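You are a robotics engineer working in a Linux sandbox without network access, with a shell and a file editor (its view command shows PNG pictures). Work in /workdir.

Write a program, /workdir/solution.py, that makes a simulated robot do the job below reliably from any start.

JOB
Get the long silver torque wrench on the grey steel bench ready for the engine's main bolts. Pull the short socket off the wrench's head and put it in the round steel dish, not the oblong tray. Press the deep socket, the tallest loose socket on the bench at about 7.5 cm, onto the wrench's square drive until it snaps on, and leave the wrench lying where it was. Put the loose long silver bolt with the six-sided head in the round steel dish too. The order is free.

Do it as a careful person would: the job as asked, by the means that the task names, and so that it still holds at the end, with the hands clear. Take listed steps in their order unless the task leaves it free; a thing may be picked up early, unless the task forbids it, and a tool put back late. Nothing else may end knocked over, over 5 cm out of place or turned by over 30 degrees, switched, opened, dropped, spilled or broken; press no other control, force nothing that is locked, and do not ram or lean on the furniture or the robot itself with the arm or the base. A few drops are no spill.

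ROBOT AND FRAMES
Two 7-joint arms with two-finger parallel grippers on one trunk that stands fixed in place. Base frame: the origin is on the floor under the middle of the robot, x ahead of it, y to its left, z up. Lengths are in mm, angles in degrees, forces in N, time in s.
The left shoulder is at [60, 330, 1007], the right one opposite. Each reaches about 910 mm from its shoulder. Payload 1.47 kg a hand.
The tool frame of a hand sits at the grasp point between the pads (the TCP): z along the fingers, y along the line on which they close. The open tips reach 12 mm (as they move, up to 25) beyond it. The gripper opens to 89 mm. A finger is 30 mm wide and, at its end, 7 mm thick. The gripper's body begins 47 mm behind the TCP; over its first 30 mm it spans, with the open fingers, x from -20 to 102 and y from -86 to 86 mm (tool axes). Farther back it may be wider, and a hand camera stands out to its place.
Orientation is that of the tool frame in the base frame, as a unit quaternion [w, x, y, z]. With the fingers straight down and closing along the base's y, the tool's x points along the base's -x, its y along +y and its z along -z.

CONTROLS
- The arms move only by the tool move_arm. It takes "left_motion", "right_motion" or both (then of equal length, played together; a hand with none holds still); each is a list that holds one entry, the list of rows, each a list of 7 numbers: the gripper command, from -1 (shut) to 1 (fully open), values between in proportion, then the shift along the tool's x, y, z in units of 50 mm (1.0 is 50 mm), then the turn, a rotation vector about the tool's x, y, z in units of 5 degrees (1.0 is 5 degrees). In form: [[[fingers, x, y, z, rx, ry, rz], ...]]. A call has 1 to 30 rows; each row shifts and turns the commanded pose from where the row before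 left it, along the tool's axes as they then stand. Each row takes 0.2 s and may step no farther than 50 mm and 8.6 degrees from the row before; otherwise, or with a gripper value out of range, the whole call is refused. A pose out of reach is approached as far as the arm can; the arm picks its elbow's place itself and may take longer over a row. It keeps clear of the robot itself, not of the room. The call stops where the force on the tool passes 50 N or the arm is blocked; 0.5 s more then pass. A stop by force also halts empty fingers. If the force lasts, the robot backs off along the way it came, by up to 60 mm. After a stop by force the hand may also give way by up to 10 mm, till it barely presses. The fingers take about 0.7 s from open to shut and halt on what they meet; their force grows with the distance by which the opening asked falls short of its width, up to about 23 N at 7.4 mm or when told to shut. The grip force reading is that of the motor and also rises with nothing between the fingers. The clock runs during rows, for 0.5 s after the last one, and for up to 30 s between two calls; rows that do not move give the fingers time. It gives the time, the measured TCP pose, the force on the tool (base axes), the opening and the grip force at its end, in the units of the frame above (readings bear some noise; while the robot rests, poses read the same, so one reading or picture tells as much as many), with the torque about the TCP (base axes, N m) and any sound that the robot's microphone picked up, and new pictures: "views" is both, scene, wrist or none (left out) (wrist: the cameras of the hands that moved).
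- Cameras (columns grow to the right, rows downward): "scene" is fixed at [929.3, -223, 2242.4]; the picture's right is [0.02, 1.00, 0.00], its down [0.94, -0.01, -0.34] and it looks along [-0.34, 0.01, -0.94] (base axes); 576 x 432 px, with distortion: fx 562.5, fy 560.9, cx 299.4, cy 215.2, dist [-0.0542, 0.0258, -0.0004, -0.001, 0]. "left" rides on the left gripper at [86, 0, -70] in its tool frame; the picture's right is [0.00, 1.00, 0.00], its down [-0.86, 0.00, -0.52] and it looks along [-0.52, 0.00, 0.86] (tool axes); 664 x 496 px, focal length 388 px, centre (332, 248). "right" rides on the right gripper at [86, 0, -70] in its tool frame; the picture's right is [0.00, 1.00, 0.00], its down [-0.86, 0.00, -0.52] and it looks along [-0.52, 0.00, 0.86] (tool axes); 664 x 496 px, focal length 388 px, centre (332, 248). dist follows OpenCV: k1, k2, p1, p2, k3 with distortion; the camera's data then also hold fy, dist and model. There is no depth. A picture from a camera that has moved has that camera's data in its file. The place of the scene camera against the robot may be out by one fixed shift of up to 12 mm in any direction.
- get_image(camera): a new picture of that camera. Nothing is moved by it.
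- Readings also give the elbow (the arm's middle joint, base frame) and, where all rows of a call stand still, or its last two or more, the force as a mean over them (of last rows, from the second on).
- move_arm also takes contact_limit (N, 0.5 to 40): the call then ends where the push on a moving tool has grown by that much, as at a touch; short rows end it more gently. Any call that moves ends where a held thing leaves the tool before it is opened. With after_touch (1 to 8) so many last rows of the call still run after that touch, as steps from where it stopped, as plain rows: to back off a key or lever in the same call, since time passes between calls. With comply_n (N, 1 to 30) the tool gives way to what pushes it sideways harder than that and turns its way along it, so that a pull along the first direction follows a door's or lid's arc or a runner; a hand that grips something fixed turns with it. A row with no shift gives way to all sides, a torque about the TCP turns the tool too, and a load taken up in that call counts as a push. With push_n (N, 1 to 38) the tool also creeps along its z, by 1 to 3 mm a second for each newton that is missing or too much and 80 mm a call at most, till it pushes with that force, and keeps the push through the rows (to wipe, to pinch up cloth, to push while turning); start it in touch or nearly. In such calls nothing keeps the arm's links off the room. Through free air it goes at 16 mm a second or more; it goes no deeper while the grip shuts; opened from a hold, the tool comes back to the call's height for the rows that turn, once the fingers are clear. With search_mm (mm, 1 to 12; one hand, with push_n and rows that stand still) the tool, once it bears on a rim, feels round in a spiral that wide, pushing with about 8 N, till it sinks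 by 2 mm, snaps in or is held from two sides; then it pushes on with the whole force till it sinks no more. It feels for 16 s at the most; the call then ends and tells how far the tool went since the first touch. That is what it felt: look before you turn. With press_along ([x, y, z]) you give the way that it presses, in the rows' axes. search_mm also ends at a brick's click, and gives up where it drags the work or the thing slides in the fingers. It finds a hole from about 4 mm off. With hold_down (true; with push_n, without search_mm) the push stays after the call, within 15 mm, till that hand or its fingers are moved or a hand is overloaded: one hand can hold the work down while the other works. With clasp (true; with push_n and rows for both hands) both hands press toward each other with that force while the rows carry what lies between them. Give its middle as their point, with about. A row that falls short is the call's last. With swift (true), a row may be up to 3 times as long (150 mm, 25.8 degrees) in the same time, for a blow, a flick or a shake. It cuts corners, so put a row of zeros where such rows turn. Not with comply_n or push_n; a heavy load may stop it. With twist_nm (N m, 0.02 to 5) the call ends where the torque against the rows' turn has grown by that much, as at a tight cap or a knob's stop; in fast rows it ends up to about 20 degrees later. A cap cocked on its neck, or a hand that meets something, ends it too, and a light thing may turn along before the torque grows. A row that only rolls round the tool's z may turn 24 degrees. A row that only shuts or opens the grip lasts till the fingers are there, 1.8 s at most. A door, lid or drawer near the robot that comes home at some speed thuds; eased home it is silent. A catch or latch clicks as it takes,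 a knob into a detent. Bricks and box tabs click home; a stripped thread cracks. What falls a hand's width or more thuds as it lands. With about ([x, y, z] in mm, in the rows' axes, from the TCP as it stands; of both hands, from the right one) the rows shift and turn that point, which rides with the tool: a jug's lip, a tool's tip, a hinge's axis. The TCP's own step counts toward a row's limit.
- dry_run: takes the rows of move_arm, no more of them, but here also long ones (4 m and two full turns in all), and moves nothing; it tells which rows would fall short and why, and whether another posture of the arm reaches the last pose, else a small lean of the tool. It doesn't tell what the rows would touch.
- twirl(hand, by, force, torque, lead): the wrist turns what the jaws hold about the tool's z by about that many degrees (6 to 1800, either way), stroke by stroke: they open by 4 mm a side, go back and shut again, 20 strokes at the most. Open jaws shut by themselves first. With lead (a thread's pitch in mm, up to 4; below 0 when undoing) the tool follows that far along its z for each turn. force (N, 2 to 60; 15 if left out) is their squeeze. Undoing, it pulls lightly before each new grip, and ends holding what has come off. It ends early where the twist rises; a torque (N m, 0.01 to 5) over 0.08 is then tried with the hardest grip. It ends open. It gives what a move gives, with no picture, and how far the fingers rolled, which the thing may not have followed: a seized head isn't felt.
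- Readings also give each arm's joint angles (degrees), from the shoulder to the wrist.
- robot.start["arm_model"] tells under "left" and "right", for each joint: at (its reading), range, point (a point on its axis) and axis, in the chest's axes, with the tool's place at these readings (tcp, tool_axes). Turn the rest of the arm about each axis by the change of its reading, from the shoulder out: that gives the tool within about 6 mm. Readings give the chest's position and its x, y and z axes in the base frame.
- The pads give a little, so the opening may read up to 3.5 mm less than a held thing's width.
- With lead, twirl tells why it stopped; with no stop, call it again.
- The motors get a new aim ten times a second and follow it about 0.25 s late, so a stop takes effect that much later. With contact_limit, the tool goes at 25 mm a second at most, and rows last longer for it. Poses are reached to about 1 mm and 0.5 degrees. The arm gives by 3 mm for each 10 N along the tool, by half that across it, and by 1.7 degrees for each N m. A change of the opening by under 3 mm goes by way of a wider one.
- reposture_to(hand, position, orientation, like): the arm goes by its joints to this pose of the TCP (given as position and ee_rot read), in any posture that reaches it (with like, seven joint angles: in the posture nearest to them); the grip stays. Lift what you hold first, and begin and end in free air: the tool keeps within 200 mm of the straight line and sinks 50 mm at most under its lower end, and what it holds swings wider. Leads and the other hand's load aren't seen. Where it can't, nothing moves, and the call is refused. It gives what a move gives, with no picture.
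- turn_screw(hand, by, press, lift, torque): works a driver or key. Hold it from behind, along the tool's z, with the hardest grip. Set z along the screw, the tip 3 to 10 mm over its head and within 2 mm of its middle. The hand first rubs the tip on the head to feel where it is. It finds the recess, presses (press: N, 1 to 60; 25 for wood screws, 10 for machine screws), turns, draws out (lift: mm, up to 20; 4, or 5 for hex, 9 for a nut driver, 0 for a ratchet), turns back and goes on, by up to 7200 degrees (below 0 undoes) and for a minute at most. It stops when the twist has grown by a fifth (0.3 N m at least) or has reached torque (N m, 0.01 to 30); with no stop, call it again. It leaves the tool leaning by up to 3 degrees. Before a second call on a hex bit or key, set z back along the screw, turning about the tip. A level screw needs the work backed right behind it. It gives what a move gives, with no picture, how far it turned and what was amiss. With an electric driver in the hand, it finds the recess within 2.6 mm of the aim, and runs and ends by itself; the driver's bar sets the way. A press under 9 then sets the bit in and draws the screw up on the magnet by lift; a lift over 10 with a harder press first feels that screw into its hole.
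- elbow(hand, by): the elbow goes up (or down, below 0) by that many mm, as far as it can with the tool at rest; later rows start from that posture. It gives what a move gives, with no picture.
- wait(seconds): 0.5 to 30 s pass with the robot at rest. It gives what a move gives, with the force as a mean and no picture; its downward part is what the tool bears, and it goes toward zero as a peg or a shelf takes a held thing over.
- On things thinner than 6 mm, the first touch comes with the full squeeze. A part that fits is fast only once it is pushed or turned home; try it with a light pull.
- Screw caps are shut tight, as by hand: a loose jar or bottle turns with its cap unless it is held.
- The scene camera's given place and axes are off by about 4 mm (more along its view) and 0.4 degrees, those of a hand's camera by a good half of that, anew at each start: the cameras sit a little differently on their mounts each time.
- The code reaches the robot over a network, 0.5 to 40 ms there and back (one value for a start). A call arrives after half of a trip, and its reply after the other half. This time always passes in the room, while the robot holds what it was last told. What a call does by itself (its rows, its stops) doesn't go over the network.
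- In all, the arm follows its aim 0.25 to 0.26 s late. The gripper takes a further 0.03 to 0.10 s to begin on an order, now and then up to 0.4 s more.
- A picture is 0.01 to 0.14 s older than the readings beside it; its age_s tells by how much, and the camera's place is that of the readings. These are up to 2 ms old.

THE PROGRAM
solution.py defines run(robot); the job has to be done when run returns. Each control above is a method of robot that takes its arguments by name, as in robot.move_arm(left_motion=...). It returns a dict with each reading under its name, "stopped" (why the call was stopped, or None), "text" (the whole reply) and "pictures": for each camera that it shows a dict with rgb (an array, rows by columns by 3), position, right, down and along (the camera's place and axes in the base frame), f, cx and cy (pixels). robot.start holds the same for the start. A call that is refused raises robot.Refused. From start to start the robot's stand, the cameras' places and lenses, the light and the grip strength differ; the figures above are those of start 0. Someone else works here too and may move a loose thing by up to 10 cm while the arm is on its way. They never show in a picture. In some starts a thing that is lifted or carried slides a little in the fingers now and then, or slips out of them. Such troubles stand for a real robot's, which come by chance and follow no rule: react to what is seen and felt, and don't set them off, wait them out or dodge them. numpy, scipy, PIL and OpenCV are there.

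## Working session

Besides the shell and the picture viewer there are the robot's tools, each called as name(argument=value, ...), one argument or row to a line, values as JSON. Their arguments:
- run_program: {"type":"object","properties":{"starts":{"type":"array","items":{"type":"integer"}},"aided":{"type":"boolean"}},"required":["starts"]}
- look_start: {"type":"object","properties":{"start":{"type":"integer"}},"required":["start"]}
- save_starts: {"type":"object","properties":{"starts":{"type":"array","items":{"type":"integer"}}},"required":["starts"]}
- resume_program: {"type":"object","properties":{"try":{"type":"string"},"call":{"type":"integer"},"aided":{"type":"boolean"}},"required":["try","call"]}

Start 0 reads:
clock: 0.0
left_position: [388.4, 50.1, 1083.4]
left_ee_rot: [0.0, 0.0, 1.0, 0.0]
left_contact_force: [0.2, -0.3, 0.5]
left_wrist_torque: [-0.02, -0.01, -0.01]
left_grip_width: 88.8
left_grip_force: 0.0
left_joint angles: [33.9, -9.2, 5.9, 107.8, 1.0, 81.4, -140.4]
left_elbow: [58.2, 322.6, 1303.8]
right_position: [245.2, -685.2, 1085.9]
right_ee_rot: [0.0, 0.0, 1.0, 0.0]
right_contact_force: [0.1, 0.1, -0.4]
right_wrist_torque: [0.04, 0.02, 0.02]
right_grip_width: 88.8
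right_grip_force: 0.1
right_joint angles: [-31.7, -17.0, -25.9, 112.9, -7.4, 82.6, 124.4]
right_elbow: [13.2, -329.1, 1301.8]
chest position: [-0.0, 0.1, 1007.0]
chest axes: [[1.0, -0.0002, 0.0], [0.0002, 1.0, 0.0], [0.0, 0.0, 1.0]]
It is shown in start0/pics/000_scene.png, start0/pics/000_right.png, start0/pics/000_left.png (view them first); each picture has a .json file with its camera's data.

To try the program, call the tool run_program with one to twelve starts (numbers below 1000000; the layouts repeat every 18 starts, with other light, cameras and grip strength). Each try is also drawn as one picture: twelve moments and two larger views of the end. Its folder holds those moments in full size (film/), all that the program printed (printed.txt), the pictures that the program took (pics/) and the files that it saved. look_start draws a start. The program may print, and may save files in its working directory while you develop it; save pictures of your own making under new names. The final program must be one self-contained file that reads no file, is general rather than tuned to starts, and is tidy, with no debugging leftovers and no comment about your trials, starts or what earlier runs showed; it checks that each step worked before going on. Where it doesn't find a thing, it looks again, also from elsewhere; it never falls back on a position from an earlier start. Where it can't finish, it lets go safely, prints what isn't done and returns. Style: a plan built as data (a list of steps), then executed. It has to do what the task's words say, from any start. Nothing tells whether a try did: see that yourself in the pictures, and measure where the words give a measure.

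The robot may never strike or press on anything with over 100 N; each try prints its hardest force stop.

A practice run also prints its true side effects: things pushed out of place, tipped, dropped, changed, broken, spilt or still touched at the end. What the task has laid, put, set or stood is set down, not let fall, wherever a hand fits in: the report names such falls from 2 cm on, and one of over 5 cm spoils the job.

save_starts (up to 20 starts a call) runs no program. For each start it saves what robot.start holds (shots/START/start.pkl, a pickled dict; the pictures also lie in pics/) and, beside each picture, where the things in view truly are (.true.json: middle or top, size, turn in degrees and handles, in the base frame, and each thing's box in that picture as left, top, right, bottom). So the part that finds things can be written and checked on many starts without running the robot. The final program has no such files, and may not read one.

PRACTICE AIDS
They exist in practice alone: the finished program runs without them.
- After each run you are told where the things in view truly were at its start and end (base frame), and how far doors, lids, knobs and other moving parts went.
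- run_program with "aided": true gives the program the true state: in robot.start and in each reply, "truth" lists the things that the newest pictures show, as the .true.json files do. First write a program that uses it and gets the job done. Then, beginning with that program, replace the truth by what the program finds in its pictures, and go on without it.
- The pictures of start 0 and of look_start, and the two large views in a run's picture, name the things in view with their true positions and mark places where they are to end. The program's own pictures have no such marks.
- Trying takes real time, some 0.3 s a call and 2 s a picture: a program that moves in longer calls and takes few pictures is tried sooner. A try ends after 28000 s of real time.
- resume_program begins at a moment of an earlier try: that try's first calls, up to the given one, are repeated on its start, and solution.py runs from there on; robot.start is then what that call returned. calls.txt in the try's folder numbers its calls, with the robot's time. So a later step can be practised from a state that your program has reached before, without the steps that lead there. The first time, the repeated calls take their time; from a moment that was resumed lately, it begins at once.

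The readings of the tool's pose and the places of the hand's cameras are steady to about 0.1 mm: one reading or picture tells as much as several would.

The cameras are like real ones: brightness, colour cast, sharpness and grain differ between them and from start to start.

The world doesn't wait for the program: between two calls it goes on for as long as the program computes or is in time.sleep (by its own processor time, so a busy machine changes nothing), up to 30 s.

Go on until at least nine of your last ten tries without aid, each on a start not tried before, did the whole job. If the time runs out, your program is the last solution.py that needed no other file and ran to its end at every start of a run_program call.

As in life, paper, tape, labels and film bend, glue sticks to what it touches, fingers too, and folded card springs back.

```bash
cd /workdir; ls -laR . | head -50; cat start0/pics/*.json; nproc; free -g; python3 -V
```

```text
.:
total 16
drwxr-xr-x  4 agent agent 4096 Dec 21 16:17 .
drwxr-xr-x 22 root  root  4096 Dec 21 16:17 ..
drwxr-xr-x  2 agent agent 4096 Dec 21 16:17 pics
drwxr-xr-x  3 agent agent 4096 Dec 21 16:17 start0

./pics:
total 8
drwxr-xr-x 2 agent agent 4096 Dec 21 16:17 .
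drwxr-xr-x 4 agent agent 4096 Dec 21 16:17 ..

./start0:
total 12
drwxr-xr-x 3 agent agent 4096 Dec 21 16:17 .
drwxr-xr-x 4 agent agent 4096 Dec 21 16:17 ..
drwxr-xr-x 2 agent agent 4096 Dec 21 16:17 pics

./start0/pics:
total 1012
drwxr-xr-x 2 agent agent   4096 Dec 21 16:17 .
drwxr-xr-x 3 agent agent   4096 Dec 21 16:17 ..
-rw-r--r-- 1 agent agent    189 Jan  1  1970 000_left.json
-rw-r--r-- 1 agent agent 355386 Jan  1  1970 000_left.png
-rw-r--r-- 1 agent agent    195 Jan  1  1970 000_right.json
-rw-r--r-- 1 agent agent 372334 Jan  1  1970 000_right.png
-rw-r--r-- 1 agent agent    275 Jan  1  1970 000_scene.json
-rw-r--r-- 1 agent agent 284800 Jan  1  1970 000_scene.png
{"position": [302.5, 50.5, 1154.8], "right": [-0.001, 1.0, 0.0016], "down": [0.8561, -0.0, 0.5169], "along": [0.5169, 0.0019, -0.8561], "f": 387.9, "cx": 332.0, "cy": 248.0, "age_s": 0.037}{"position": [160.4, -685.0, 1155.6], "right": [-0.0008, 1.0, 0.0022], "down": [0.8565, -0.0005, 0.5163], "along": [0.5163, 0.0023, -0.8565], "f": 387.9, "cx": 332.0, "cy": 248.0, "age_s": 0.038}{"position": [929.3, -223.0, 2242.4], "right": [0.0153, 0.9999, 0.0], "down": [0.9394, -0.0144, -0.3425], "along": [-0.3425, 0.0052, -0.9395], "f": 562.5, "cx": 299.4, "cy": 215.2, "fy": 560.9, "dist": [-0.0542, 0.0258, -0.0004, -0.001, 0], "model": "radial", "age_s": 0.094}2
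               total        used        free      shared  buff/cache   available
Mem:               3           0           3           0           0           3
Swap:              0           0           0
Python 3.13.15
```

View /workdir/start0/pics/000_scene.png

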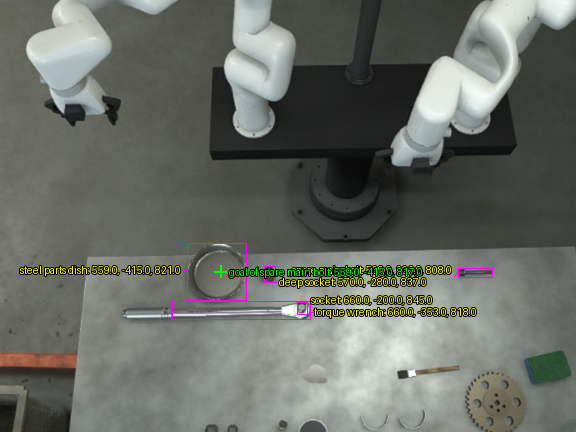

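View /workdir/start0/pics/000_right.png

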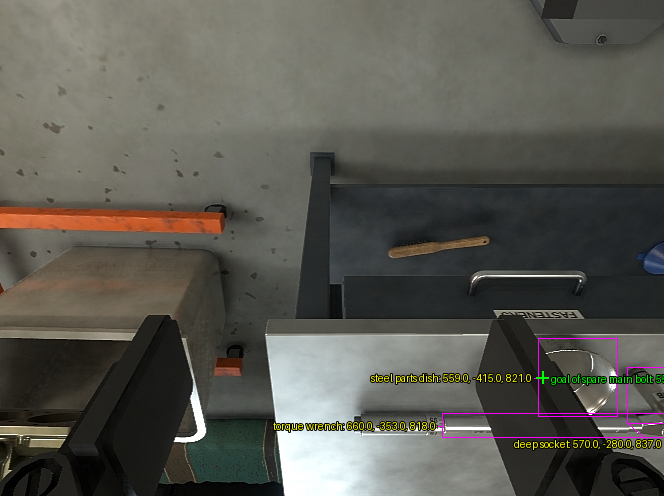

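View /workdir/start0/pics/000_left.png

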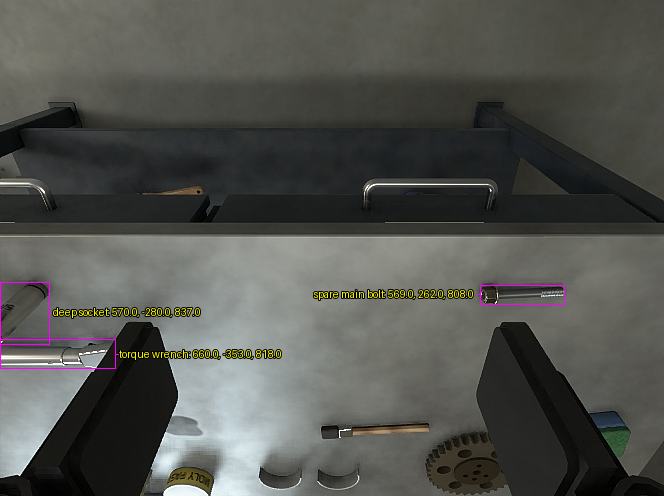

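save_starts(
  starts=[0,1,2,3,4,5,6,7,8,9,10,11,12,13,14,15,16,17],
)

```text
shots/0: start.pkl, pics/000_scene.true.json, pics/000_right.true.json, pics/000_left.true.json
shots/1: start.pkl, pics/000_scene.true.json, pics/000_right.true.json, pics/000_left.true.json
shots/2: start.pkl, pics/000_scene.true.json, pics/000_right.true.json, pics/000_left.true.json
shots/3: start.pkl, pics/000_scene.true.json, pics/000_right.true.json, pics/000_left.true.json
shots/4: start.pkl, pics/000_scene.true.json, pics/000_right.true.json, pics/000_left.true.json
shots/5: start.pkl, pics/000_scene.true.json, pics/000_right.true.json, pics/000_left.true.json
shots/6: start.pkl, pics/000_scene.true.json, pics/000_right.true.json, pics/000_left.true.json
shots/7: start.pkl, pics/000_scene.true.json, pics/000_right.true.json, pics/000_left.true.json
shots/8: start.pkl, pics/000_scene.true.json, pics/000_right.true.json, pics/000_left.true.json
shots/9: start.pkl, pics/000_scene.true.json, pics/000_right.true.json, pics/000_left.true.json
shots/10: start.pkl, pics/000_scene.true.json, pics/000_right.true.json, pics/000_left.true.json
shots/11: start.pkl, pics/000_scene.true.json, pics/000_right.true.json, pics/000_left.true.json
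shots/12: start.pkl, pics/000_scene.true.json, pics/000_right.true.json, pics/000_left.true.json
shots/13: start.pkl, pics/000_scene.true.json, pics/000_right.true.json, pics/000_left.true.json
shots/14: start.pkl, pics/000_scene.true.json, pics/000_right.true.json, pics/000_left.true.json
shots/15: start.pkl, pics/000_scene.true.json, pics/000_right.true.json, pics/000_left.true.json
shots/16: start.pkl, pics/000_scene.true.json, pics/000_right.true.json, pics/000_left.true.json
shots/17: start.pkl, pics/000_scene.true.json, pics/000_right.true.json, pics/000_left.true.json
```

```bash
cd /workdir; ls -R shots/0; cat shots/0/pics/000_scene.true.json; echo; python3 -c "
import pickle
s=pickle.load(open('shots/0/start.pkl','rb'))
for k,v in s.items():
    if k=='pictures':
        for c,p in v.items(): print(c,{a:(b if a!='rgb' else b.shape) for a,b in p.items()})
    else: print(k,repr(v))
"; pip list 2>/dev/null
```

```text
shots/0:
pics
start.pkl

shots/0/pics:
000_left.json
000_left.png
000_left.true.json
000_right.json
000_right.png
000_right.true.json
000_scene.json
000_scene.png
000_scene.true.json
{"time_s": 0.0, "things": [{"name": "torque wrench", "centre": [660.0, -353.0, 818.0], "size": [350.0, 44.0, 37.0], "yaw": -90.0, "tilt": 0, "foot_top_z": [800.0, 837.0], "box": [172, 301, 310, 319]}, {"name": "spare main bolt", "centre": [569.0, 262.0, 808.0], "size": [20.0, 20.0, 89.0], "yaw": 0.0, "tilt": 86, "foot_top_z": [793.0, 823.0], "box": [458, 268, 492, 277]}, {"name": "steel parts dish", "centre": [559.0, -415.0, 821.0], "size": [150.0, 146.0, 42.0], "yaw": -90.0, "tilt": 0, "foot_top_z": [800.0, 842.0], "box": [187, 243, 246, 300]}, {"name": "socket", "centre": [660.0, -200.0, 845.0], "size": [26.0, 25.0, 40.0], "yaw": -90.0, "tilt": 0, "foot_top_z": [824.0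, 865.0], "box": [297, 302, 307, 314]}, {"name": "deep socket", "centre": [570.0, -280.0, 837.0], "size": [26.0, 25.0, 75.0], "yaw": -90.0, "tilt": 0, "foot_top_z": [800.0, 875.0], "box": [264, 266, 275, 282]}]}
stopped None
text 'clock: 0.0\nleft_position: [388.4, 50.1, 1083.4]\nleft_ee_rot: [0.0, 0.0, 1.0, 0.0]\nleft_contact_force: [0.2, -0.3, 0.5]\nleft_wrist_torque: [-0.02, -0.01, -0.01]\nleft_grip_width: 88.8\nleft_grip_force: 0.0\nleft_joint angles: [33.9, -9.2, 5.9, 107.8, 1.0, 81.4, -140.4]\nleft_elbow: [58.2, 322.6, 1303.8]\nright_position: [245.2, -685.2, 1085.9]\nright_ee_rot: [0.0, 0.0, 1.0, 0.0]\nright_contact_force: [0.1, 0.1, -0.4]\nright_wrist_torque: [0.04, 0.02, 0.02]\nright_grip_width: 88.8\nright_grip_force: 0.1\nright_joint angles: [-31.7, -17.0, -25.9, 112.9, -7.4, 82.6, 124.4]\nright_elbow: [13.2, -329.1, 1301.8]\nchest position: [-0.0, 0.1, 1007.0]\nchest axes: [[1.0, -0.0002, 0.0], [0.0002, 1.0, 0.0], [0.0, 0.0, 1.0]]'
clock 0.0
left_position [388.4, 50.1, 1083.4]
left_ee_rot [0.0, 0.0, 1.0, 0.0]
left_contact_force [0.2, -0.3, 0.5]
left_wrist_torque [-0.02, -0.01, -0.01]
left_grip_width 88.8
left_grip_force 0.0
left_joint angles [33.9, -9.2, 5.9, 107.8, 1.0, 81.4, -140.4]
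left_elbow [58.2, 322.6, 1303.8]
right_position [245.2, -685.2, 1085.9]
right_ee_rot [0.0, 0.0, 1.0, 0.0]
right_contact_force [0.1, 0.1, -0.4]
right_wrist_torque [0.04, 0.02, 0.02]
right_grip_width 88.8
right_grip_force 0.1
right_joint angles [-31.7, -17.0, -25.9, 112.9, -7.4, 82.6, 124.4]
right_elbow [13.2, -329.1, 1301.8]
chest position [-0.0, 0.1, 1007.0]
chest axes [[1.0, -0.0002, 0.0], [0.0002, 1.0, 0.0], [0.0, 0.0, 1.0]]
scene {'position': array([ 929.3, -223. , 2242.4]), 'right': array([0.0153, 0.9999, 0.    ]), 'down': array([ 0.9394, -0.0144, -0.3425]), 'along': array([-0.3425,  0.0052, -0.9395]), 'f': 562.5, 'cx': 299.4, 'cy': 215.2, 'fy': 560.9, 'dist': array([-0.0542,  0.0258, -0.0004, -0.001 ,  0.    ]), 'model': 'radial', 'age_s': 0.094, 'rgb': (432, 576, 3)}
right {'position': array([ 160.4, -685. , 1155.6]), 'right': array([-8.0e-04,  1.0e+00,  2.2e-03]), 'down': array([ 8.565e-01, -5.000e-04,  5.163e-01]), 'along': array([ 0.5163,  0.0023, -0.8565]), 'f': 387.9, 'cx': 332.0, 'cy': 248.0, 'age_s': 0.038, 'rgb': (496, 664, 3)}
left {'position': array([ 302.5,   50.5, 1154.8]), 'right': array([-0.001 ,  1.    ,  0.0016]), 'down': array([ 0.8561, -0.    ,  0.5169]), 'along': array([ 0.5169,  0.0019, -0.8561]), 'f': 387.9, 'cx': 332.0, 'cy': 248.0, 'age_s': 0.037, 'rgb': (496, 664, 3)}
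arm_model {'left': {'at': [33.87, -9.23, 5.95, 107.75, 0.96, 81.4, -140.39], 'range': [[-175.0, 175.0], [-116.0, 118.0], [-175.0, 175.0], [-3.0, 181.0], [-175.0, 175.0], [-95.0, 178.0], [-175.0, 175.0]], 'point': [[60.0, 330.0, 0.0], [60.0, 330.0, 0.0], [21.0, 356.2, 289.2], [60.7, 322.9, 297.6], [329.8, 98.7, 323.2], [329.8, 98.7, 323.2], [388.4, 50.2, 226.2]], 'axis': [[0.0, 0.0, -1.0], [0.5574, 0.8303, 0.0], [0.1332, -0.0894, -0.9871], [0.6393, 0.7688, 0.0166], [-0.7619, 0.6303, 0.1491], [0.6374, 0.7705, 0.0001], [-0.0004, 0.0002, 1.0]], 'slides': [False, False, False, False, False, False, False], 'tcp': [388.4, 50.2, 76.4], 'tool_axes': [[-1.0, -0.0001, -0.0004], [-0.0001, 1.0, -0.0002], [0.0004, -0.0002, -1.0]]}, 'right': {'at': [-31.68, -16.99, -25.91, 112.89, -7.38, 82.57, 124.36], 'range': [[-175.0, 175.0], [-116.0, 118.0], [-175.0, 175.0], [-3.0, 181.0], [-175.0, 175.0], [-95.0, 178.0], [-175.0, 175.0]], 'point': [[60.0, -330.0, 0.0], [60.0, -330.0, 0.0], [-12.9, -285.0, 280.2], [13.5, -328.3, 294.0], [202.6, -622.5, 325.7], [202.6, -622.5, 325.7], [245.5, -685.2, 228.7]], 'axis': [[0.0, 0.0, 1.0], [0.5251, 0.851, 0.0], [-0.2486, 0.1534, 0.9564], [0.828, 0.546, 0.1277], [0.5597, -0.8184, -0.1299], [0.8254, 0.5645, 0.0003], [-0.0001, 0.0005, -1.0]], 'slides': [False, False, False, False, False, False, False], 'tcp': [245.5, -685.1, 78.9], 'tool_axes': [[-1.0, -0.0001, 0.0001], [-0.0001, 1.0, 0.0005], [-0.0001, 0.0005, -1.0]]}}
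```

```bash
cd /workdir; python3 -c "
import pickle,json
import numpy as np
for i in range(18):
    s=pickle.load(open(f'shots/{i}/start.pkl','rb'))
    print(i,'L',s['left_position'],'R',s['right_position'],'cam',s['pictures']['scene']['position'], s['pictures']['scene']['f'],s['pictures']['scene']['rgb'].shape, s['pictures']['left']['f'], s['chest position'])
    seen={}
    for c in ['scene','left','right']:
        for t in json.load(open(f'shots/{i}/pics/000_{c}.true.json'))['things']:
            seen.setdefault(t['name'],t)
    for n,t in sorted(seen.items()): print('    ',n,t['centre'],t['size'],t['yaw'],t['tilt'],t['foot_top_z'],{k:v for k,v in t.items() if k not in ('name','centre','size','yaw','tilt','foot_top_z','box')})
"
python3 -c "
from PIL import Image
import pickle
for b in range(3):
    W=Image.new('RGB',(576*3,432*2))
    for k in range(6):
        s=pickle.load(open(f'/workdir/shots/{b*6+k}/start.pkl','rb'))
        W.paste(Image.fromarray(s['pictures']['scene']['rgb']),((k%3)*576,(k//3)*432))
    W.save(f'/tmp/m{b}.png')
"
```

```text
0 L [388.4, 50.1, 1083.4] R [245.2, -685.2, 1085.9] cam [ 929.3 -223.  2242.4] 562.5 (432, 576, 3) 387.9 [-0.0, 0.1, 1007.0]
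     deep socket [570.0, -280.0, 837.0] [26.0, 25.0, 75.0] -90.0 0 [800.0, 875.0] {}
     socket [660.0, -200.0, 845.0] [26.0, 25.0, 40.0] -90.0 0 [824.0, 865.0] {}
     spare main bolt [569.0, 262.0, 808.0] [20.0, 20.0, 89.0] 0.0 86 [793.0, 823.0] {}
     steel parts dish [559.0, -415.0, 821.0] [150.0, 146.0, 42.0] -90.0 0 [800.0, 842.0] {}
     torque wrench [660.0, -353.0, 818.0] [350.0, 44.0, 37.0] -90.0 0 [800.0, 837.0] {}
1 L [378.5, 100.3, 1113.8] R [401.5, -229.8, 1070.1] cam [ 563.8  189.6 1882.8] 369.6 (432, 576, 3) 387.9 [0.1, 0.2, 1006.9]
     deep socket [570.0, -180.0, 837.0] [26.0, 25.0, 75.0] -90.0 0 [800.0, 875.0] {}
     socket [660.0, -100.0, 845.0] [26.0, 25.0, 40.0] -90.0 0 [824.0, 865.0] {}
     spare main bolt [569.0, 362.0, 808.0] [20.0, 20.0, 89.0] 0.0 86 [793.0, 823.0] {}
     steel parts dish [559.0, -315.0, 821.0] [150.0, 146.0, 42.0] -90.0 0 [800.0, 842.0] {}Traceback (most recent call last):
  File "<string>", line 11, in <module>
    for n,t in sorted(seen.items()): print('    ',n,t['centre'],t['size'],t['yaw'],t['tilt'],t['foot_top_z'],{k:v for k,v in t.items() if k not in ('name','centre','size','yaw','tilt','foot_top_z','box')})
                                                                ~^^^^^^^^
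KeyError: 'size'
```

View /tmp/m0.png

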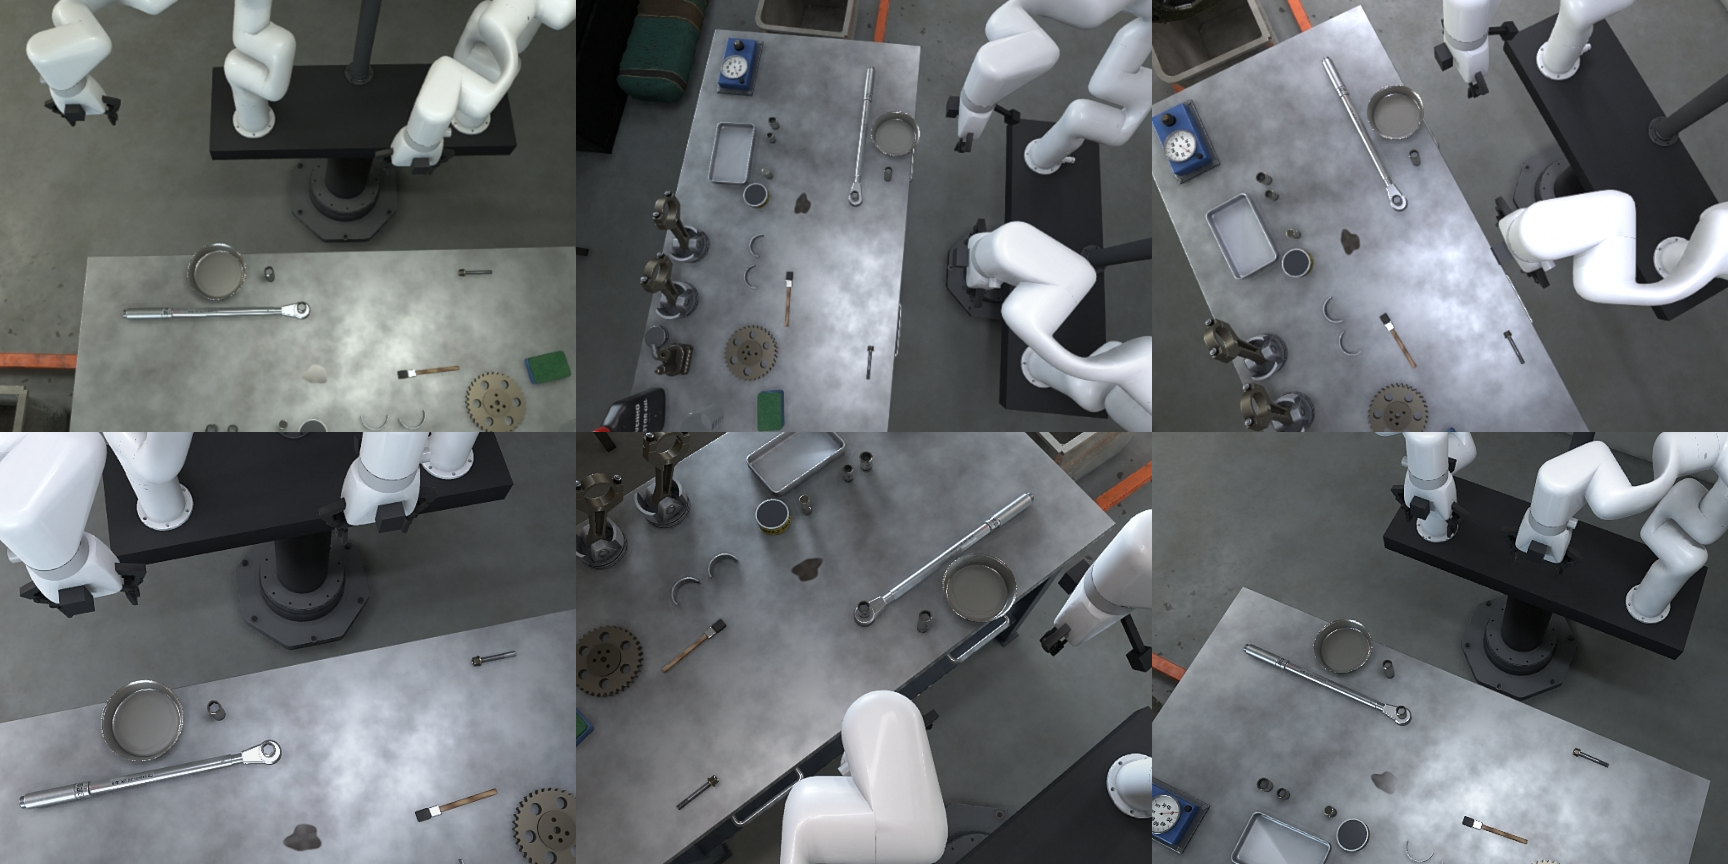

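View /tmp/m1.png

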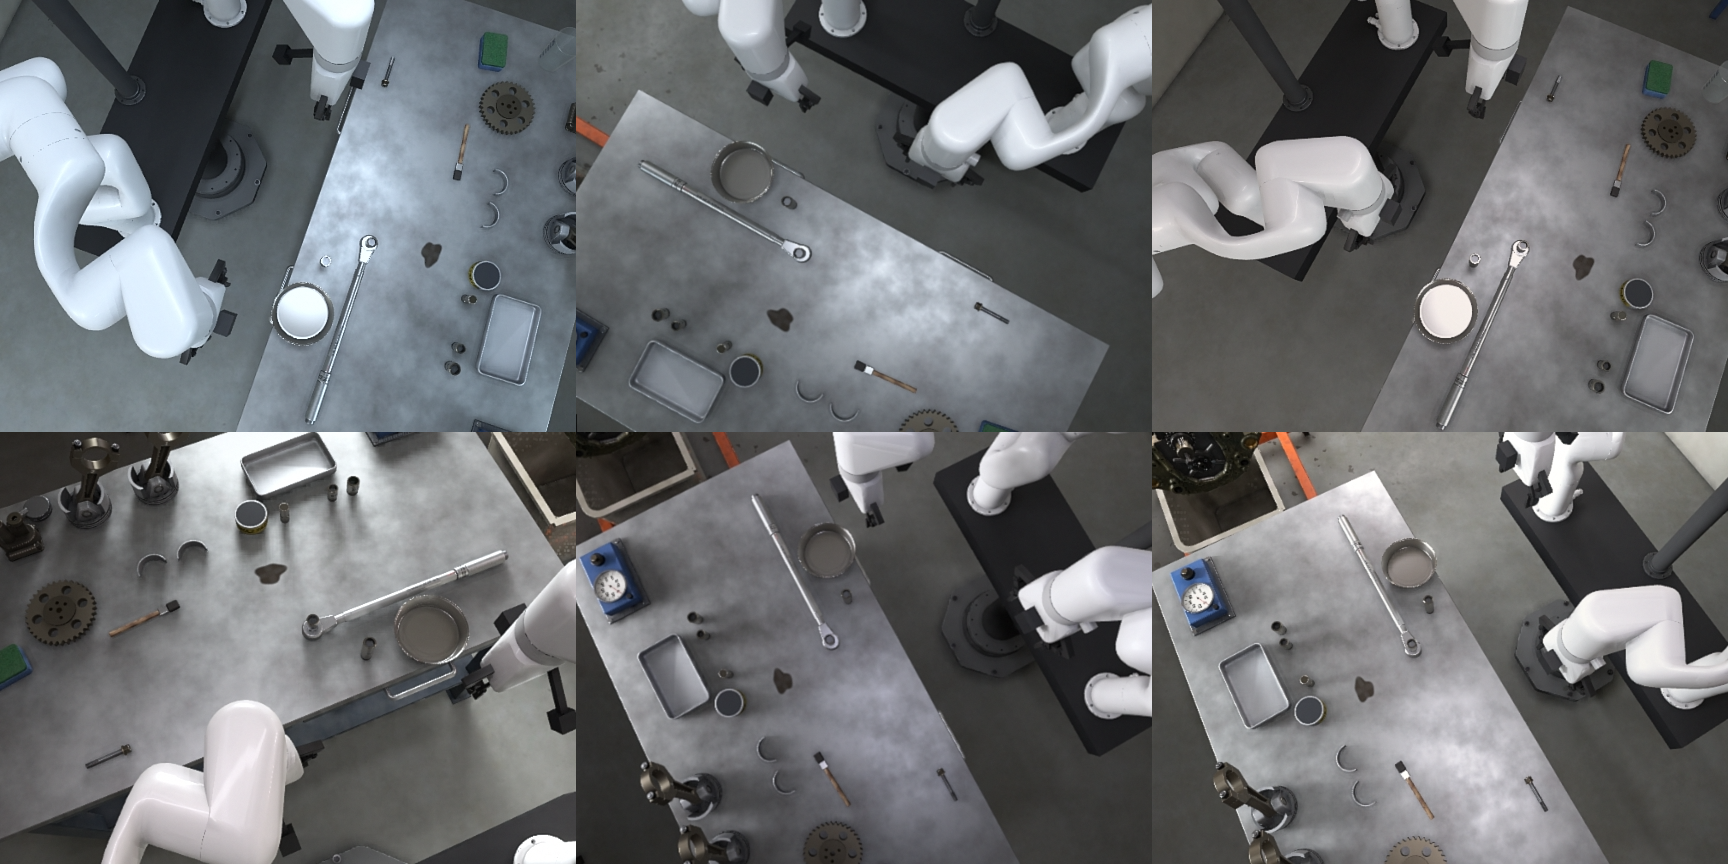

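View /tmp/m2.png

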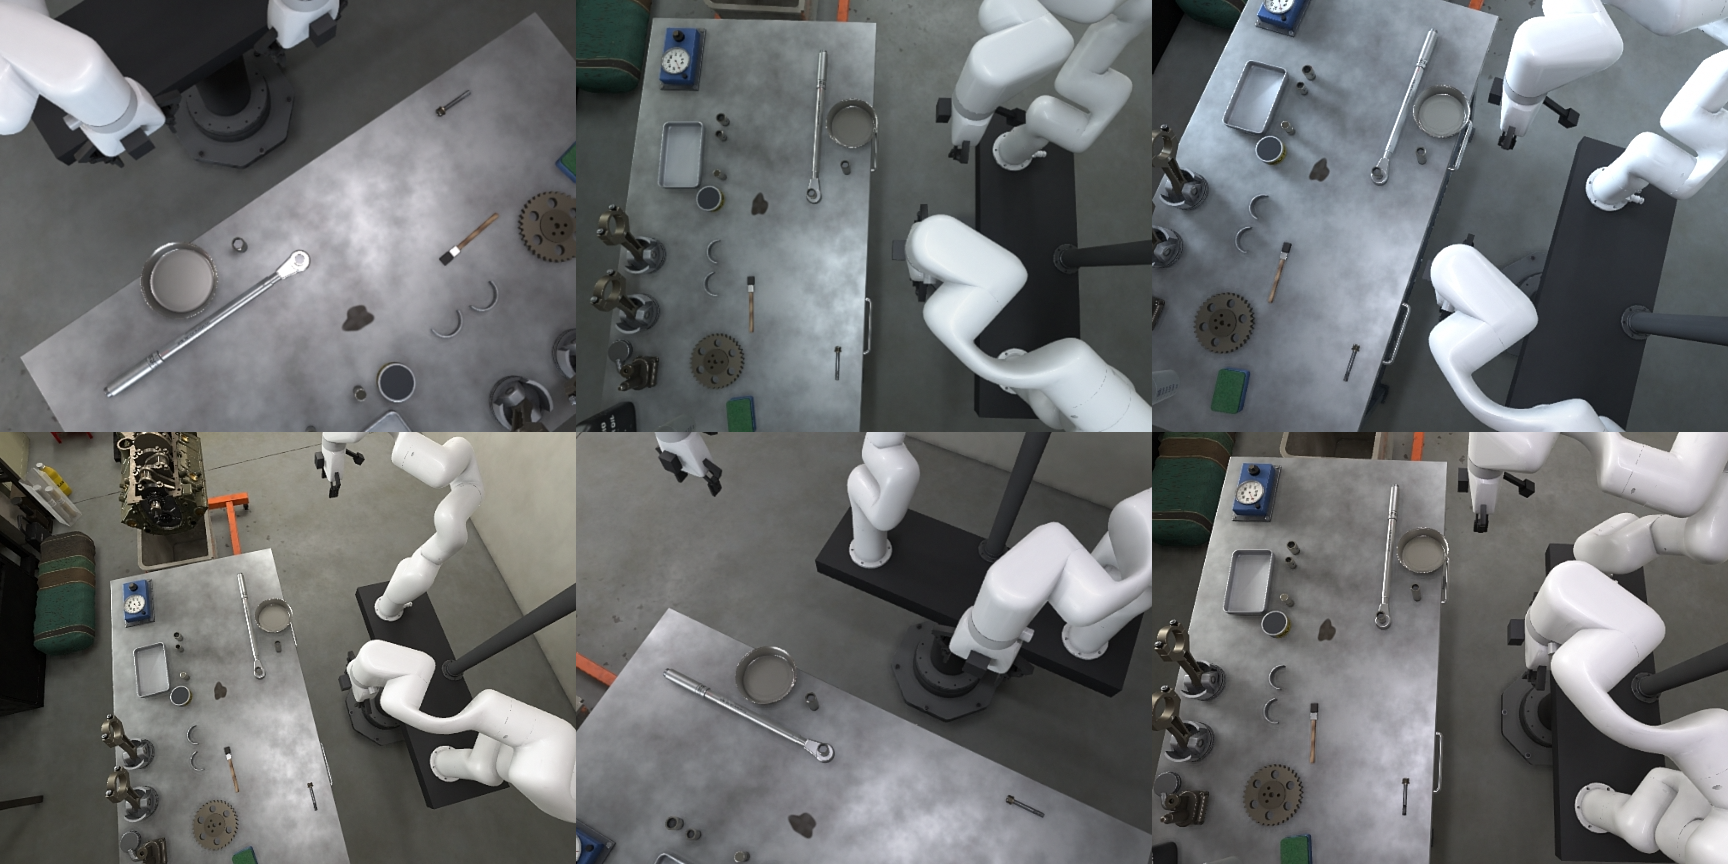

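```bash
cd /workdir; python3 -c "
import pickle,json
import numpy as np
for i in range(18):
    s=pickle.load(open(f'shots/{i}/start.pkl','rb'))
    print(i,'L',s['left_position'],'R',s['right_position'],'cam',s['pictures']['scene']['position'], s['pictures']['scene']['f'],s['pictures']['left']['f'], s['chest position'], s['left_ee_rot'],s['right_ee_rot'])
    seen={}
    for c in ['scene','left','right']:
        for t in json.load(open(f'shots/{i}/pics/000_{c}.true.json'))['things']:
            seen.setdefault(t['name'],t)
    for n,t in sorted(seen.items()): print('    ',*[v for k,v in t.items() if k!='box'])
"

```

```text
0 L [388.4, 50.1, 1083.4] R [245.2, -685.2, 1085.9] cam [ 929.3 -223.  2242.4] 562.5 387.9 [-0.0, 0.1, 1007.0] [0.0, 0.0, 1.0, 0.0] [0.0, 0.0, 1.0, 0.0]
     deep socket [570.0, -280.0, 837.0] [26.0, 25.0, 75.0] -90.0 0 [800.0, 875.0]
     socket [660.0, -200.0, 845.0] [26.0, 25.0, 40.0] -90.0 0 [824.0, 865.0]
     spare main bolt [569.0, 262.0, 808.0] [20.0, 20.0, 89.0] 0.0 86 [793.0, 823.0]
     steel parts dish [559.0, -415.0, 821.0] [150.0, 146.0, 42.0] -90.0 0 [800.0, 842.0]
     torque wrench [660.0, -353.0, 818.0] [350.0, 44.0, 37.0] -90.0 0 [800.0, 837.0]
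1 L [378.5, 100.3, 1113.8] R [401.5, -229.8, 1070.1] cam [ 563.8  189.6 1882.8] 369.6 387.9 [0.1, 0.2, 1006.9] [0.0, 0.0, 1.0, 0.0] [0.0, 0.0, 1.0, 0.0]
     deep socket [570.0, -180.0, 837.0] [26.0, 25.0, 75.0] -90.0 0 [800.0, 875.0]
     socket [660.0, -100.0, 845.0] [26.0, 25.0, 40.0] -90.0 0 [824.0, 865.0]
     spare main bolt [569.0, 362.0, 808.0] [20.0, 20.0, 89.0] 0.0 86 [793.0, 823.0]
     steel parts dish [559.0, -315.0, 821.0] [150.0, 146.0, 42.0] -90.0 0 [800.0, 842.0]
     torque setting grip [660.0, -491.0, 815.0] [[660.0, -500.0, 815.0]] turns [0.0, 1.0, 0.0] [660.0, -430.0, 815.0] 200.0 [0.0, 300.0]
     torque wrench [660.0, -253.0, 818.0] [350.0, 44.0, 37.0] -90.0 0 [800.0, 837.0]
2 L [493.2, 83.4, 1109.4] R [412.3, -275.9, 1080.4] cam [ 622.4   68.5 1889.2] 421.0 387.9 [0.1, -0.0, 1007.0] [0.0, 0.0, 1.0, 0.0] [0.0, 0.0, 1.0, 0.0]
     deep socket [570.0, -230.0, 837.0] [26.0, 25.0, 75.0] -90.0 0 [800.0, 875.0]
     socket [660.0, -150.0, 845.0] [26.0, 25.0, 40.0] -90.0 0 [824.0, 865.0]
     spare main bolt [569.0, 312.0, 808.0] [20.0, 20.0, 89.0] 0.0 86 [793.0, 823.0]
     steel parts dish [559.0, -365.0, 821.0] [150.0, 146.0, 42.0] -90.0 0 [800.0, 842.0]
     torque setting grip [660.0, -541.0, 815.0] [[660.0, -550.0, 815.0]] turns [0.0, 1.0, 0.0] [660.0, -480.0, 815.0] 200.0 [0.0, 300.0]
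     torque wrench [660.0, -303.0, 818.0] [350.0, 44.0, 37.0] -90.0 0 [800.0, 837.0]
3 L [390.5, 26.8, 1086.6] R [426.1, -395.7, 1087.1] cam [ 809.2 -171.2 1850.5] 562.5 387.9 [0.3, -0.1, 1007.2] [0.0, 0.0, 1.0, 0.0] [0.0, 0.0, 1.0, 0.0]
     deep socket [570.0, -280.0, 837.0] [26.0, 25.0, 75.0] -90.0 0 [800.0, 875.0]
     socket [660.0, -200.0, 845.0] [26.0, 25.0, 40.0] -90.0 0 [824.0, 865.0]
     spare main bolt [569.0, 262.0, 808.0] [20.0, 20.0, 89.0] 0.0 86 [793.0, 823.0]
     steel parts dish [559.0, -415.0, 821.0] [150.0, 146.0, 42.0] -90.0 0 [800.0, 842.0]
     torque setting grip [660.0, -591.0, 815.0] [[660.0, -600.0, 815.0]] turns [0.0, 1.0, 0.0] [660.0, -530.0, 815.0] 200.0 [0.0, 300.0]
     torque wrench [660.0, -353.0, 818.0] [350.0, 44.0, 37.0] -90.0 0 [800.0, 837.0]
4 L [385.8, 68.4, 1122.6] R [368.9, -278.9, 1100.6] cam [ 320.4  117.5 1881. ] 562.5 387.9 [-0.1, 0.1, 1007.1] [0.0, 0.0, 1.0, 0.0] [0.0, 0.0, 1.0, 0.001]
     deep socket [570.0, -180.0, 837.0] [26.0, 25.0, 75.0] -90.0 0 [800.0, 875.0]
     socket [660.0, -100.0, 845.0] [26.0, 25.0, 40.0] -90.0 0 [824.0, 865.0]
     spare main bolt [569.0, 362.0, 808.0] [20.0, 20.0, 89.0] 0.0 86 [793.0, 823.0]
     steel parts dish [559.0, -315.0, 821.0] [150.0, 146.0, 42.0] -90.0 0 [800.0, 842.0]
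     torque wrench [660.0, -253.0, 818.0] [350.0, 44.0, 37.0] -90.0 0 [800.0, 837.0]
5 L [319.6, 25.6, 1143.9] R [326.6, -216.7, 1158.8] cam [ 967.   104.9 2155.4] 562.5 387.9 [-0.2, 0.1, 1007.1] [0.0, 0.0, 1.0, -0.001] [0.0, 0.0, 1.0, 0.0]
     deep socket [570.0, -230.0, 837.0] [26.0, 25.0, 75.0] -90.0 0 [800.0, 875.0]
     spare main bolt [569.0, 312.0, 808.0] [20.0, 20.0, 89.0] 0.0 86 [793.0, 823.0]
     steel parts dish [559.0, -365.0, 821.0] [150.0, 146.0, 42.0] -90.0 0 [800.0, 842.0]
     torque wrench [660.0, -303.0, 818.0] [350.0, 44.0, 37.0] -90.0 0 [800.0, 837.0]
6 L [462.6, 11.5, 1118.9] R [395.8, -439.4, 1124.9] cam [ 525.6 -339.3 1876.4] 430.0 387.9 [-0.2, -0.0, 1006.9] [0.0, 0.0, 1.0, 0.0] [0.0, 0.0, 1.0, 0.0]
     deep socket [570.0, -280.0, 837.0] [26.0, 25.0, 75.0] -90.0 0 [800.0, 875.0]
     socket [660.0, -200.0, 845.0] [26.0, 25.0, 40.0] -90.0 0 [824.0, 865.0]
     spare main bolt [569.0, 262.0, 808.0] [20.0, 20.0, 89.0] 0.0 86 [793.0, 823.0]
     steel parts dish [559.0, -415.0, 821.0] [150.0, 146.0, 42.0] -90.0 0 [800.0, 842.0]
     torque setting grip [660.0, -591.0, 815.0] [[660.0, -600.0, 815.0]] turns [0.0, 1.0, 0.0] [660.0, -530.0, 815.0] 200.0 [0.0, 300.0]
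     torque wrench [660.0, -353.0, 818.0] [350.0, 44.0, 37.0] -90.0 0 [800.0, 837.0]
7 L [385.0, 71.7, 1062.0] R [392.0, -246.1, 1054.7] cam [ 589.4   56.4 1900.3] 461.2 387.9 [0.0, -0.1, 1007.1] [0.0, 0.0, 1.0, 0.0] [0.0, 0.0, 1.0, 0.0]
     deep socket [570.0, -180.0, 837.0] [26.0, 25.0, 75.0] -90.0 0 [800.0, 875.0]
     socket [660.0, -100.0, 845.0] [26.0, 25.0, 40.0] -90.0 0 [824.0, 865.0]
     spare main bolt [569.0, 362.0, 808.0] [20.0, 20.0, 89.0] 0.0 86 [793.0, 823.0]
     steel parts dish [559.0, -315.0, 821.0] [150.0, 146.0, 42.0] -90.0 0 [800.0, 842.0]
     torque setting grip [660.0, -491.0, 815.0] [[660.0, -500.0, 815.0]] turns [0.0, 1.0, 0.0] [660.0, -430.0, 815.0] 200.0 [0.0, 300.0]
     torque wrench [660.0, -253.0, 818.0] [350.0, 44.0, 37.0] -90.0 0 [800.0, 837.0]
8 L [461.8, 29.3, 1131.2] R [375.3, -270.9, 1078.2] cam [ 593.6 -386.7 1841.7] 423.4 387.9 [0.1, -0.1, 1007.3] [0.0, 0.0, 1.0, 0.0] [0.0, 0.0, 1.0, 0.0]
     deep socket [570.0, -230.0, 837.0] [26.0, 25.0, 75.0] -90.0 0 [800.0, 875.0]
     socket [660.0, -150.0, 845.0] [26.0, 25.0, 40.0] -90.0 0 [824.0, 865.0]
     spare main bolt [569.0, 312.0, 808.0] [20.0, 20.0, 89.0] 0.0 86 [793.0, 823.0]
     steel parts dish [559.0, -365.0, 821.0] [150.0, 146.0, 42.0] -90.0 0 [800.0, 842.0]
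     torque wrench [660.0, -303.0, 818.0] [350.0, 44.0, 37.0] -90.0 0 [800.0, 837.0]
9 L [379.4, 96.6, 1094.7] R [376.6, -268.5, 1124.2] cam [ 270.    89.4 1873.2] 562.5 387.9 [-0.1, 0.0, 1006.9] [0.0, 0.0, 1.0, 0.0] [0.0, 0.0, 1.0, 0.0]
     deep socket [570.0, -180.0, 837.0] [26.0, 25.0, 75.0] -90.0 0 [800.0, 875.0]
     socket [660.0, -100.0, 845.0] [26.0, 25.0, 40.0] -90.0 0 [824.0, 865.0]
     spare main bolt [569.0, 362.0, 808.0] [20.0, 20.0, 89.0] 0.0 86 [793.0, 823.0]
     steel parts dish [559.0, -315.0, 821.0] [150.0, 146.0, 42.0] -90.0 0 [800.0, 842.0]
     torque wrench [660.0, -253.0, 818.0] [350.0, 44.0, 37.0] -90.0 0 [800.0, 837.0]
10 L [318.5, 35.6, 1161.1] R [459.9, -344.4, 1054.9] cam [ 624.4   30.1 1893.5] 420.8 387.9 [-0.2, 0.0, 1007.0] [0.0, 0.0, 1.0, 0.0] [0.0, 0.0, 1.0, 0.0]
     deep socket [570.0, -230.0, 837.0] [26.0, 25.0, 75.0] -90.0 0 [800.0, 875.0]
     fastener drawer [691.0, -345.0, 682.0] [[487.0, -345.0, 690.0]] slides [-1.0, 0.0, 0.0] 0.0 [0.0, 360.0]
     socket [660.0, -150.0, 845.0] [26.0, 25.0, 40.0] -90.0 0 [824.0, 865.0]
     spare main bolt [569.0, 312.0, 808.0] [20.0, 20.0, 89.0] 0.0 86 [793.0, 823.0]
     steel parts dish [559.0, -365.0, 821.0] [150.0, 146.0, 42.0] -90.0 0 [800.0, 842.0]
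     torque setting grip [660.0, -541.0, 815.0] [[660.0, -550.0, 815.0]] turns [0.0, 1.0, 0.0] [660.0, -480.0, 815.0] 200.0 [0.0, 300.0]
     torque wrench [660.0, -303.0, 818.0] [350.0, 44.0, 37.0] -90.0 0 [800.0, 837.0]
11 L [441.1, 140.3, 1062.0] R [335.1, -203.0, 1155.3] cam [ 717.5  213.5 1852. ] 419.6 387.9 [0.0, -0.2, 1007.1] [0.0, 0.0, 1.0, 0.0] [0.0, 0.0, 1.0, 0.0]
     deep socket [570.0, -180.0, 837.0] [26.0, 25.0, 75.0] -90.0 0 [800.0, 875.0]
     socket [660.0, -100.0, 845.0] [26.0, 25.0, 40.0] -90.0 0 [824.0, 865.0]
     spare main bolt [569.0, 362.0, 808.0] [20.0, 20.0, 89.0] 0.0 86 [793.0, 823.0]
     steel parts dish [559.0, -315.0, 821.0] [150.0, 146.0, 42.0] -90.0 0 [800.0, 842.0]
     torque wrench [660.0, -253.0, 818.0] [350.0, 44.0, 37.0] -90.0 0 [800.0, 837.0]
12 L [389.0, 45.2, 1084.6] R [385.5, -255.6, 1090.1] cam [ 722.8 -186.4 1870.2] 530.5 387.9 [-0.1, -0.2, 1006.9] [0.0, 0.0, 1.0, 0.0] [0.0, 0.0, 1.0, 0.0]
     deep socket [570.0, -230.0, 837.0] [26.0, 25.0, 75.0] -90.0 0 [800.0, 875.0]
     socket [660.0, -150.0, 845.0] [26.0, 25.0, 40.0] -90.0 0 [824.0, 865.0]
     spare main bolt [569.0, 312.0, 808.0] [20.0, 20.0, 89.0] 0.0 86 [793.0, 823.0]
     steel parts dish [559.0, -365.0, 821.0] [150.0, 146.0, 42.0] -90.0 0 [800.0, 842.0]
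     torque wrench [660.0, -303.0, 818.0] [350.0, 44.0, 37.0] -90.0 0 [800.0, 837.0]
13 L [390.7, 22.8, 1152.2] R [319.2, -227.0, 1156.4] cam [ 464.1   64.9 1897.2] 386.8 387.9 [0.3, 0.0, 1006.8] [0.0, 0.0, 1.0, 0.0] [0.0, 0.0, 1.0, 0.0]
     deep socket [570.0, -230.0, 837.0] [26.0, 25.0, 75.0] -90.0 0 [800.0, 875.0]
     socket [660.0, -150.0, 845.0] [26.0, 25.0, 40.0] -90.0 0 [824.0, 865.0]
     spare main bolt [569.0, 312.0, 808.0] [20.0, 20.0, 89.0] 0.0 86 [793.0, 823.0]
     steel parts dish [559.0, -365.0, 821.0] [150.0, 146.0, 42.0] -90.0 0 [800.0, 842.0]
     torque wrench [660.0, -303.0, 818.0] [350.0, 44.0, 37.0] -90.0 0 [800.0, 837.0]
14 L [387.0, 61.2, 1068.8] R [375.4, -270.8, 1098.3] cam [ 398.6  110.8 1884.8] 427.5 387.9 [0.1, 0.2, 1006.9] [0.0, 0.0, 1.0, 0.0] [0.0, 0.0, 1.0, 0.0]
     deep socket [570.0, -230.0, 837.0] [26.0, 25.0, 75.0] -90.0 0 [800.0, 875.0]
     socket [660.0, -150.0, 845.0] [26.0, 25.0, 40.0] -90.0 0 [824.0, 865.0]
     spare main bolt [569.0, 312.0, 808.0] [20.0, 20.0, 89.0] 0.0 86 [793.0, 823.0]
     steel parts dish [559.0, -365.0, 821.0] [150.0, 146.0, 42.0] -90.0 0 [800.0, 842.0]
     torque wrench [660.0, -303.0, 818.0] [350.0, 44.0, 37.0] -90.0 0 [800.0, 837.0]
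15 L [389.9, 36.3, 1093.7] R [271.2, -670.2, 1140.0] cam [ 594.2  181.6 1933.6] 306.6 387.9 [-0.0, 0.1, 1006.9] [0.0, 0.0, 1.0, 0.0] [0.0, 0.0, 1.0, 0.0]
     deep socket [570.0, -230.0, 837.0] [26.0, 25.0, 75.0] -90.0 0 [800.0, 875.0]
     socket [660.0, -150.0, 845.0] [26.0, 25.0, 40.0] -90.0 0 [824.0, 865.0]
     spare main bolt [569.0, 312.0, 808.0] [20.0, 20.0, 89.0] 0.0 86 [793.0, 823.0]
     steel parts dish [559.0, -365.0, 821.0] [150.0, 146.0, 42.0] -90.0 0 [800.0, 842.0]
     torque wrench [660.0, -303.0, 818.0] [350.0, 44.0, 37.0] -90.0 0 [800.0, 837.0]
16 L [457.1, 70.3, 1157.6] R [271.4, -670.3, 1072.8] cam [ 801.2   39.9 1910.2] 472.1 387.9 [-0.0, 0.0, 1007.3] [0.0, 0.0, 1.0, 0.0] [0.0, 0.0, 1.0, 0.0]
     socket [660.0, -150.0, 845.0] [26.0, 25.0, 40.0] -90.0 0 [824.0, 865.0]
     spare main bolt [569.0, 312.0, 808.0] [20.0, 20.0, 89.0] 0.0 86 [793.0, 823.0]
     steel parts dish [559.0, -365.0, 821.0] [150.0, 146.0, 42.0] -90.0 0 [800.0, 842.0]
     torque wrench [660.0, -303.0, 818.0] [350.0, 44.0, 37.0] -90.0 0 [800.0, 837.0]
17 L [319.7, 21.5, 1161.1] R [409.1, -341.1, 1071.0] cam [ 464.7  225.  1860.3] 395.0 387.9 [-0.0, 0.1, 1007.0] [0.0, 0.0, 1.0, 0.0] [0.0, 0.0, 1.0, 0.0]
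     deep socket [570.0, -230.0, 837.0] [26.0, 25.0, 75.0] -90.0 0 [800.0, 875.0]
     socket [660.0, -150.0, 845.0] [26.0, 25.0, 40.0] -90.0 0 [824.0, 865.0]
     spare main bolt [569.0, 312.0, 808.0] [20.0, 20.0, 89.0] 0.0 86 [793.0, 823.0]
     steel parts dish [559.0, -365.0, 821.0] [150.0, 146.0, 42.0] -90.0 0 [800.0, 842.0]
     torque setting grip [660.0, -541.0, 815.0] [[660.0, -550.0, 815.0]] turns [0.0, 1.0, 0.0] [660.0, -480.0, 815.0] 200.0 [0.0, 300.0]
     torque wrench [660.0, -303.0, 818.0] [350.0, 44.0, 37.0] -90.0 0 [800.0, 837.0]
```

```bash
mkdir -p /workdir/dev && cd /workdir && cat > dev/base.py <<'EOF'
import math, pickle, os, time
import numpy as np
import cv2
from scipy.spatial.transform import Rotation as Rot

def quat_to_R(q):
    return Rot.from_quat([q[1], q[2], q[3], q[0]]).as_matrix()
def R_to_quat(R):
    x, y, z, w = Rot.from_matrix(R).as_quat()
    return [float(w), float(x), float(y), float(z)]
DOWN = np.array([[-1., 0, 0], [0, 1, 0], [0, 0, -1]])
def down(yaw=0., pitch=0.):
    return Rot.from_euler('z', yaw, degrees=True).as_matrix() @ DOWN @ Rot.from_euler('y', pitch, degrees=True).as_matrix()

class Rig:
    def __init__(s, robot):
        s.robot = robot; s.last = robot.start; s.grip = {'left': 1., 'right': 1.}; s.n = 0
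    def pos(s, h): return np.array(s.last[h + '_position'], float)
    def rot(s, h): return quat_to_R(s.last[h + '_ee_rot'])
    def rows(s, h, p, R, step=40., turn=8., p0=None, R0=None):
        p0 = s.pos(h) if p0 is None else p0
        R0 = s.rot(h) if R0 is None else R0
        rv = Rot.from_matrix(R0.T @ R).as_rotvec()
        n = max(1, int(math.ceil(max(np.linalg.norm(p - p0) / step, np.degrees(np.linalg.norm(rv)) / turn))))
        out = []
        for i in range(n):
            Ri = R0 @ Rot.from_rotvec(rv * i / n).as_matrix()
            out.append([s.grip[h], *(Ri.T @ (p - p0) / n / 50), *(np.degrees(rv) / n / 5)])
        return [[float(v) for v in r] for r in out]
    def play(s, h, rows, **kw):
        for i in range(0, len(rows), 30):
            s.last = s.robot.move_arm(**{h + '_motion': [rows[i:i + 30]]}, **kw)
            if s.last['stopped']: print('STOP', s.last['stopped']); break
        return s.last
    def go(s, h, p, R=None, step=40., **kw):
        p = np.array(p, float)
        R = s.rot(h) if R is None else R
        s.play(h, s.rows(h, p, R, step), **kw)
        print(h, 'go', p.round(1), 'at', s.pos(h), 'rot err %.2f' % np.degrees(Rot.from_matrix(R.T @ s.rot(h)).magnitude()), 'F', s.last[h + '_contact_force'], s.last[h+'_joint angles'], 't', s.last['clock'])
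        return s.last
    def fingers(s, h, g):
        s.grip[h] = g
        s.play(h, [[g, 0, 0, 0, 0, 0, 0]])
        print(h, 'grip', s.last[h + '_grip_width'], s.last[h + '_grip_force'], 'F', s.last[h + '_contact_force'], 'T', s.last[h+'_wrist_torque'], s.pos(h))
    def look(s, c, tag=''):
        r = s.robot.get_image(camera=c)
        p = dict(r['pictures'][c])
        if c != 'scene': p['tcp'] = s.pos(c); p['R'] = s.rot(c); p['width'] = s.last[c+'_grip_width']
        p['truth'] = r.get('truth')
        pickle.dump(p, open('v%02d_%s_%s.pkl' % (s.n, c, tag), 'wb')); s.n += 1
        return r
def truth(r):
    return {t['name']: t for t in r['truth']}
EOF
cat dev/base.py > solution.py; cat >> solution.py <<'EOF'

def run(robot):
    print(os.getcwd(), os.listdir('.'), os.path.exists('/workdir/dev'), os.cpu_count())
    g = Rig(robot)
    T = truth(robot.start)
    print(T)
    s = np.array(T['socket']['centre']); d = np.array(T['deep socket']['centre']); b = np.array(T['spare main bolt']['centre'])
    g.go('right', [560, -280, 1100], down())
    r = g.look('right', 'survey'); print({k: v for k, v in r.items() if k != 'pictures'})
    g.go('right', [640, -280, 1100], down(0, 25)); g.look('right', 'survey2')
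    g.go('right', [s[0], s[1], 950], down()); g.look('right', 'short')
    g.go('right', [s[0], s[1], 890], down()); g.look('right', 'shortclose')
    g.go('right', [s[0], s[1], 950], down())
    g.go('right', [d[0], d[1], 950], down()); g.look('right', 'deep')
    g.go('right', [d[0], d[1], 900], down()); g.look('right', 'deepclose')
    g.go('right', [d[0]+30, d[1], 960], down(0, 30)); g.look('right', 'deeptop')
    g.go('left', [b[0], b[1], 1050], down()); g.look('left', 'bolt')
    g.go('left', [b[0], b[1], 880], down()); g.look('left', 'boltclose')
    print(g.last['text'])
EOF
```

```text
(no output)
```

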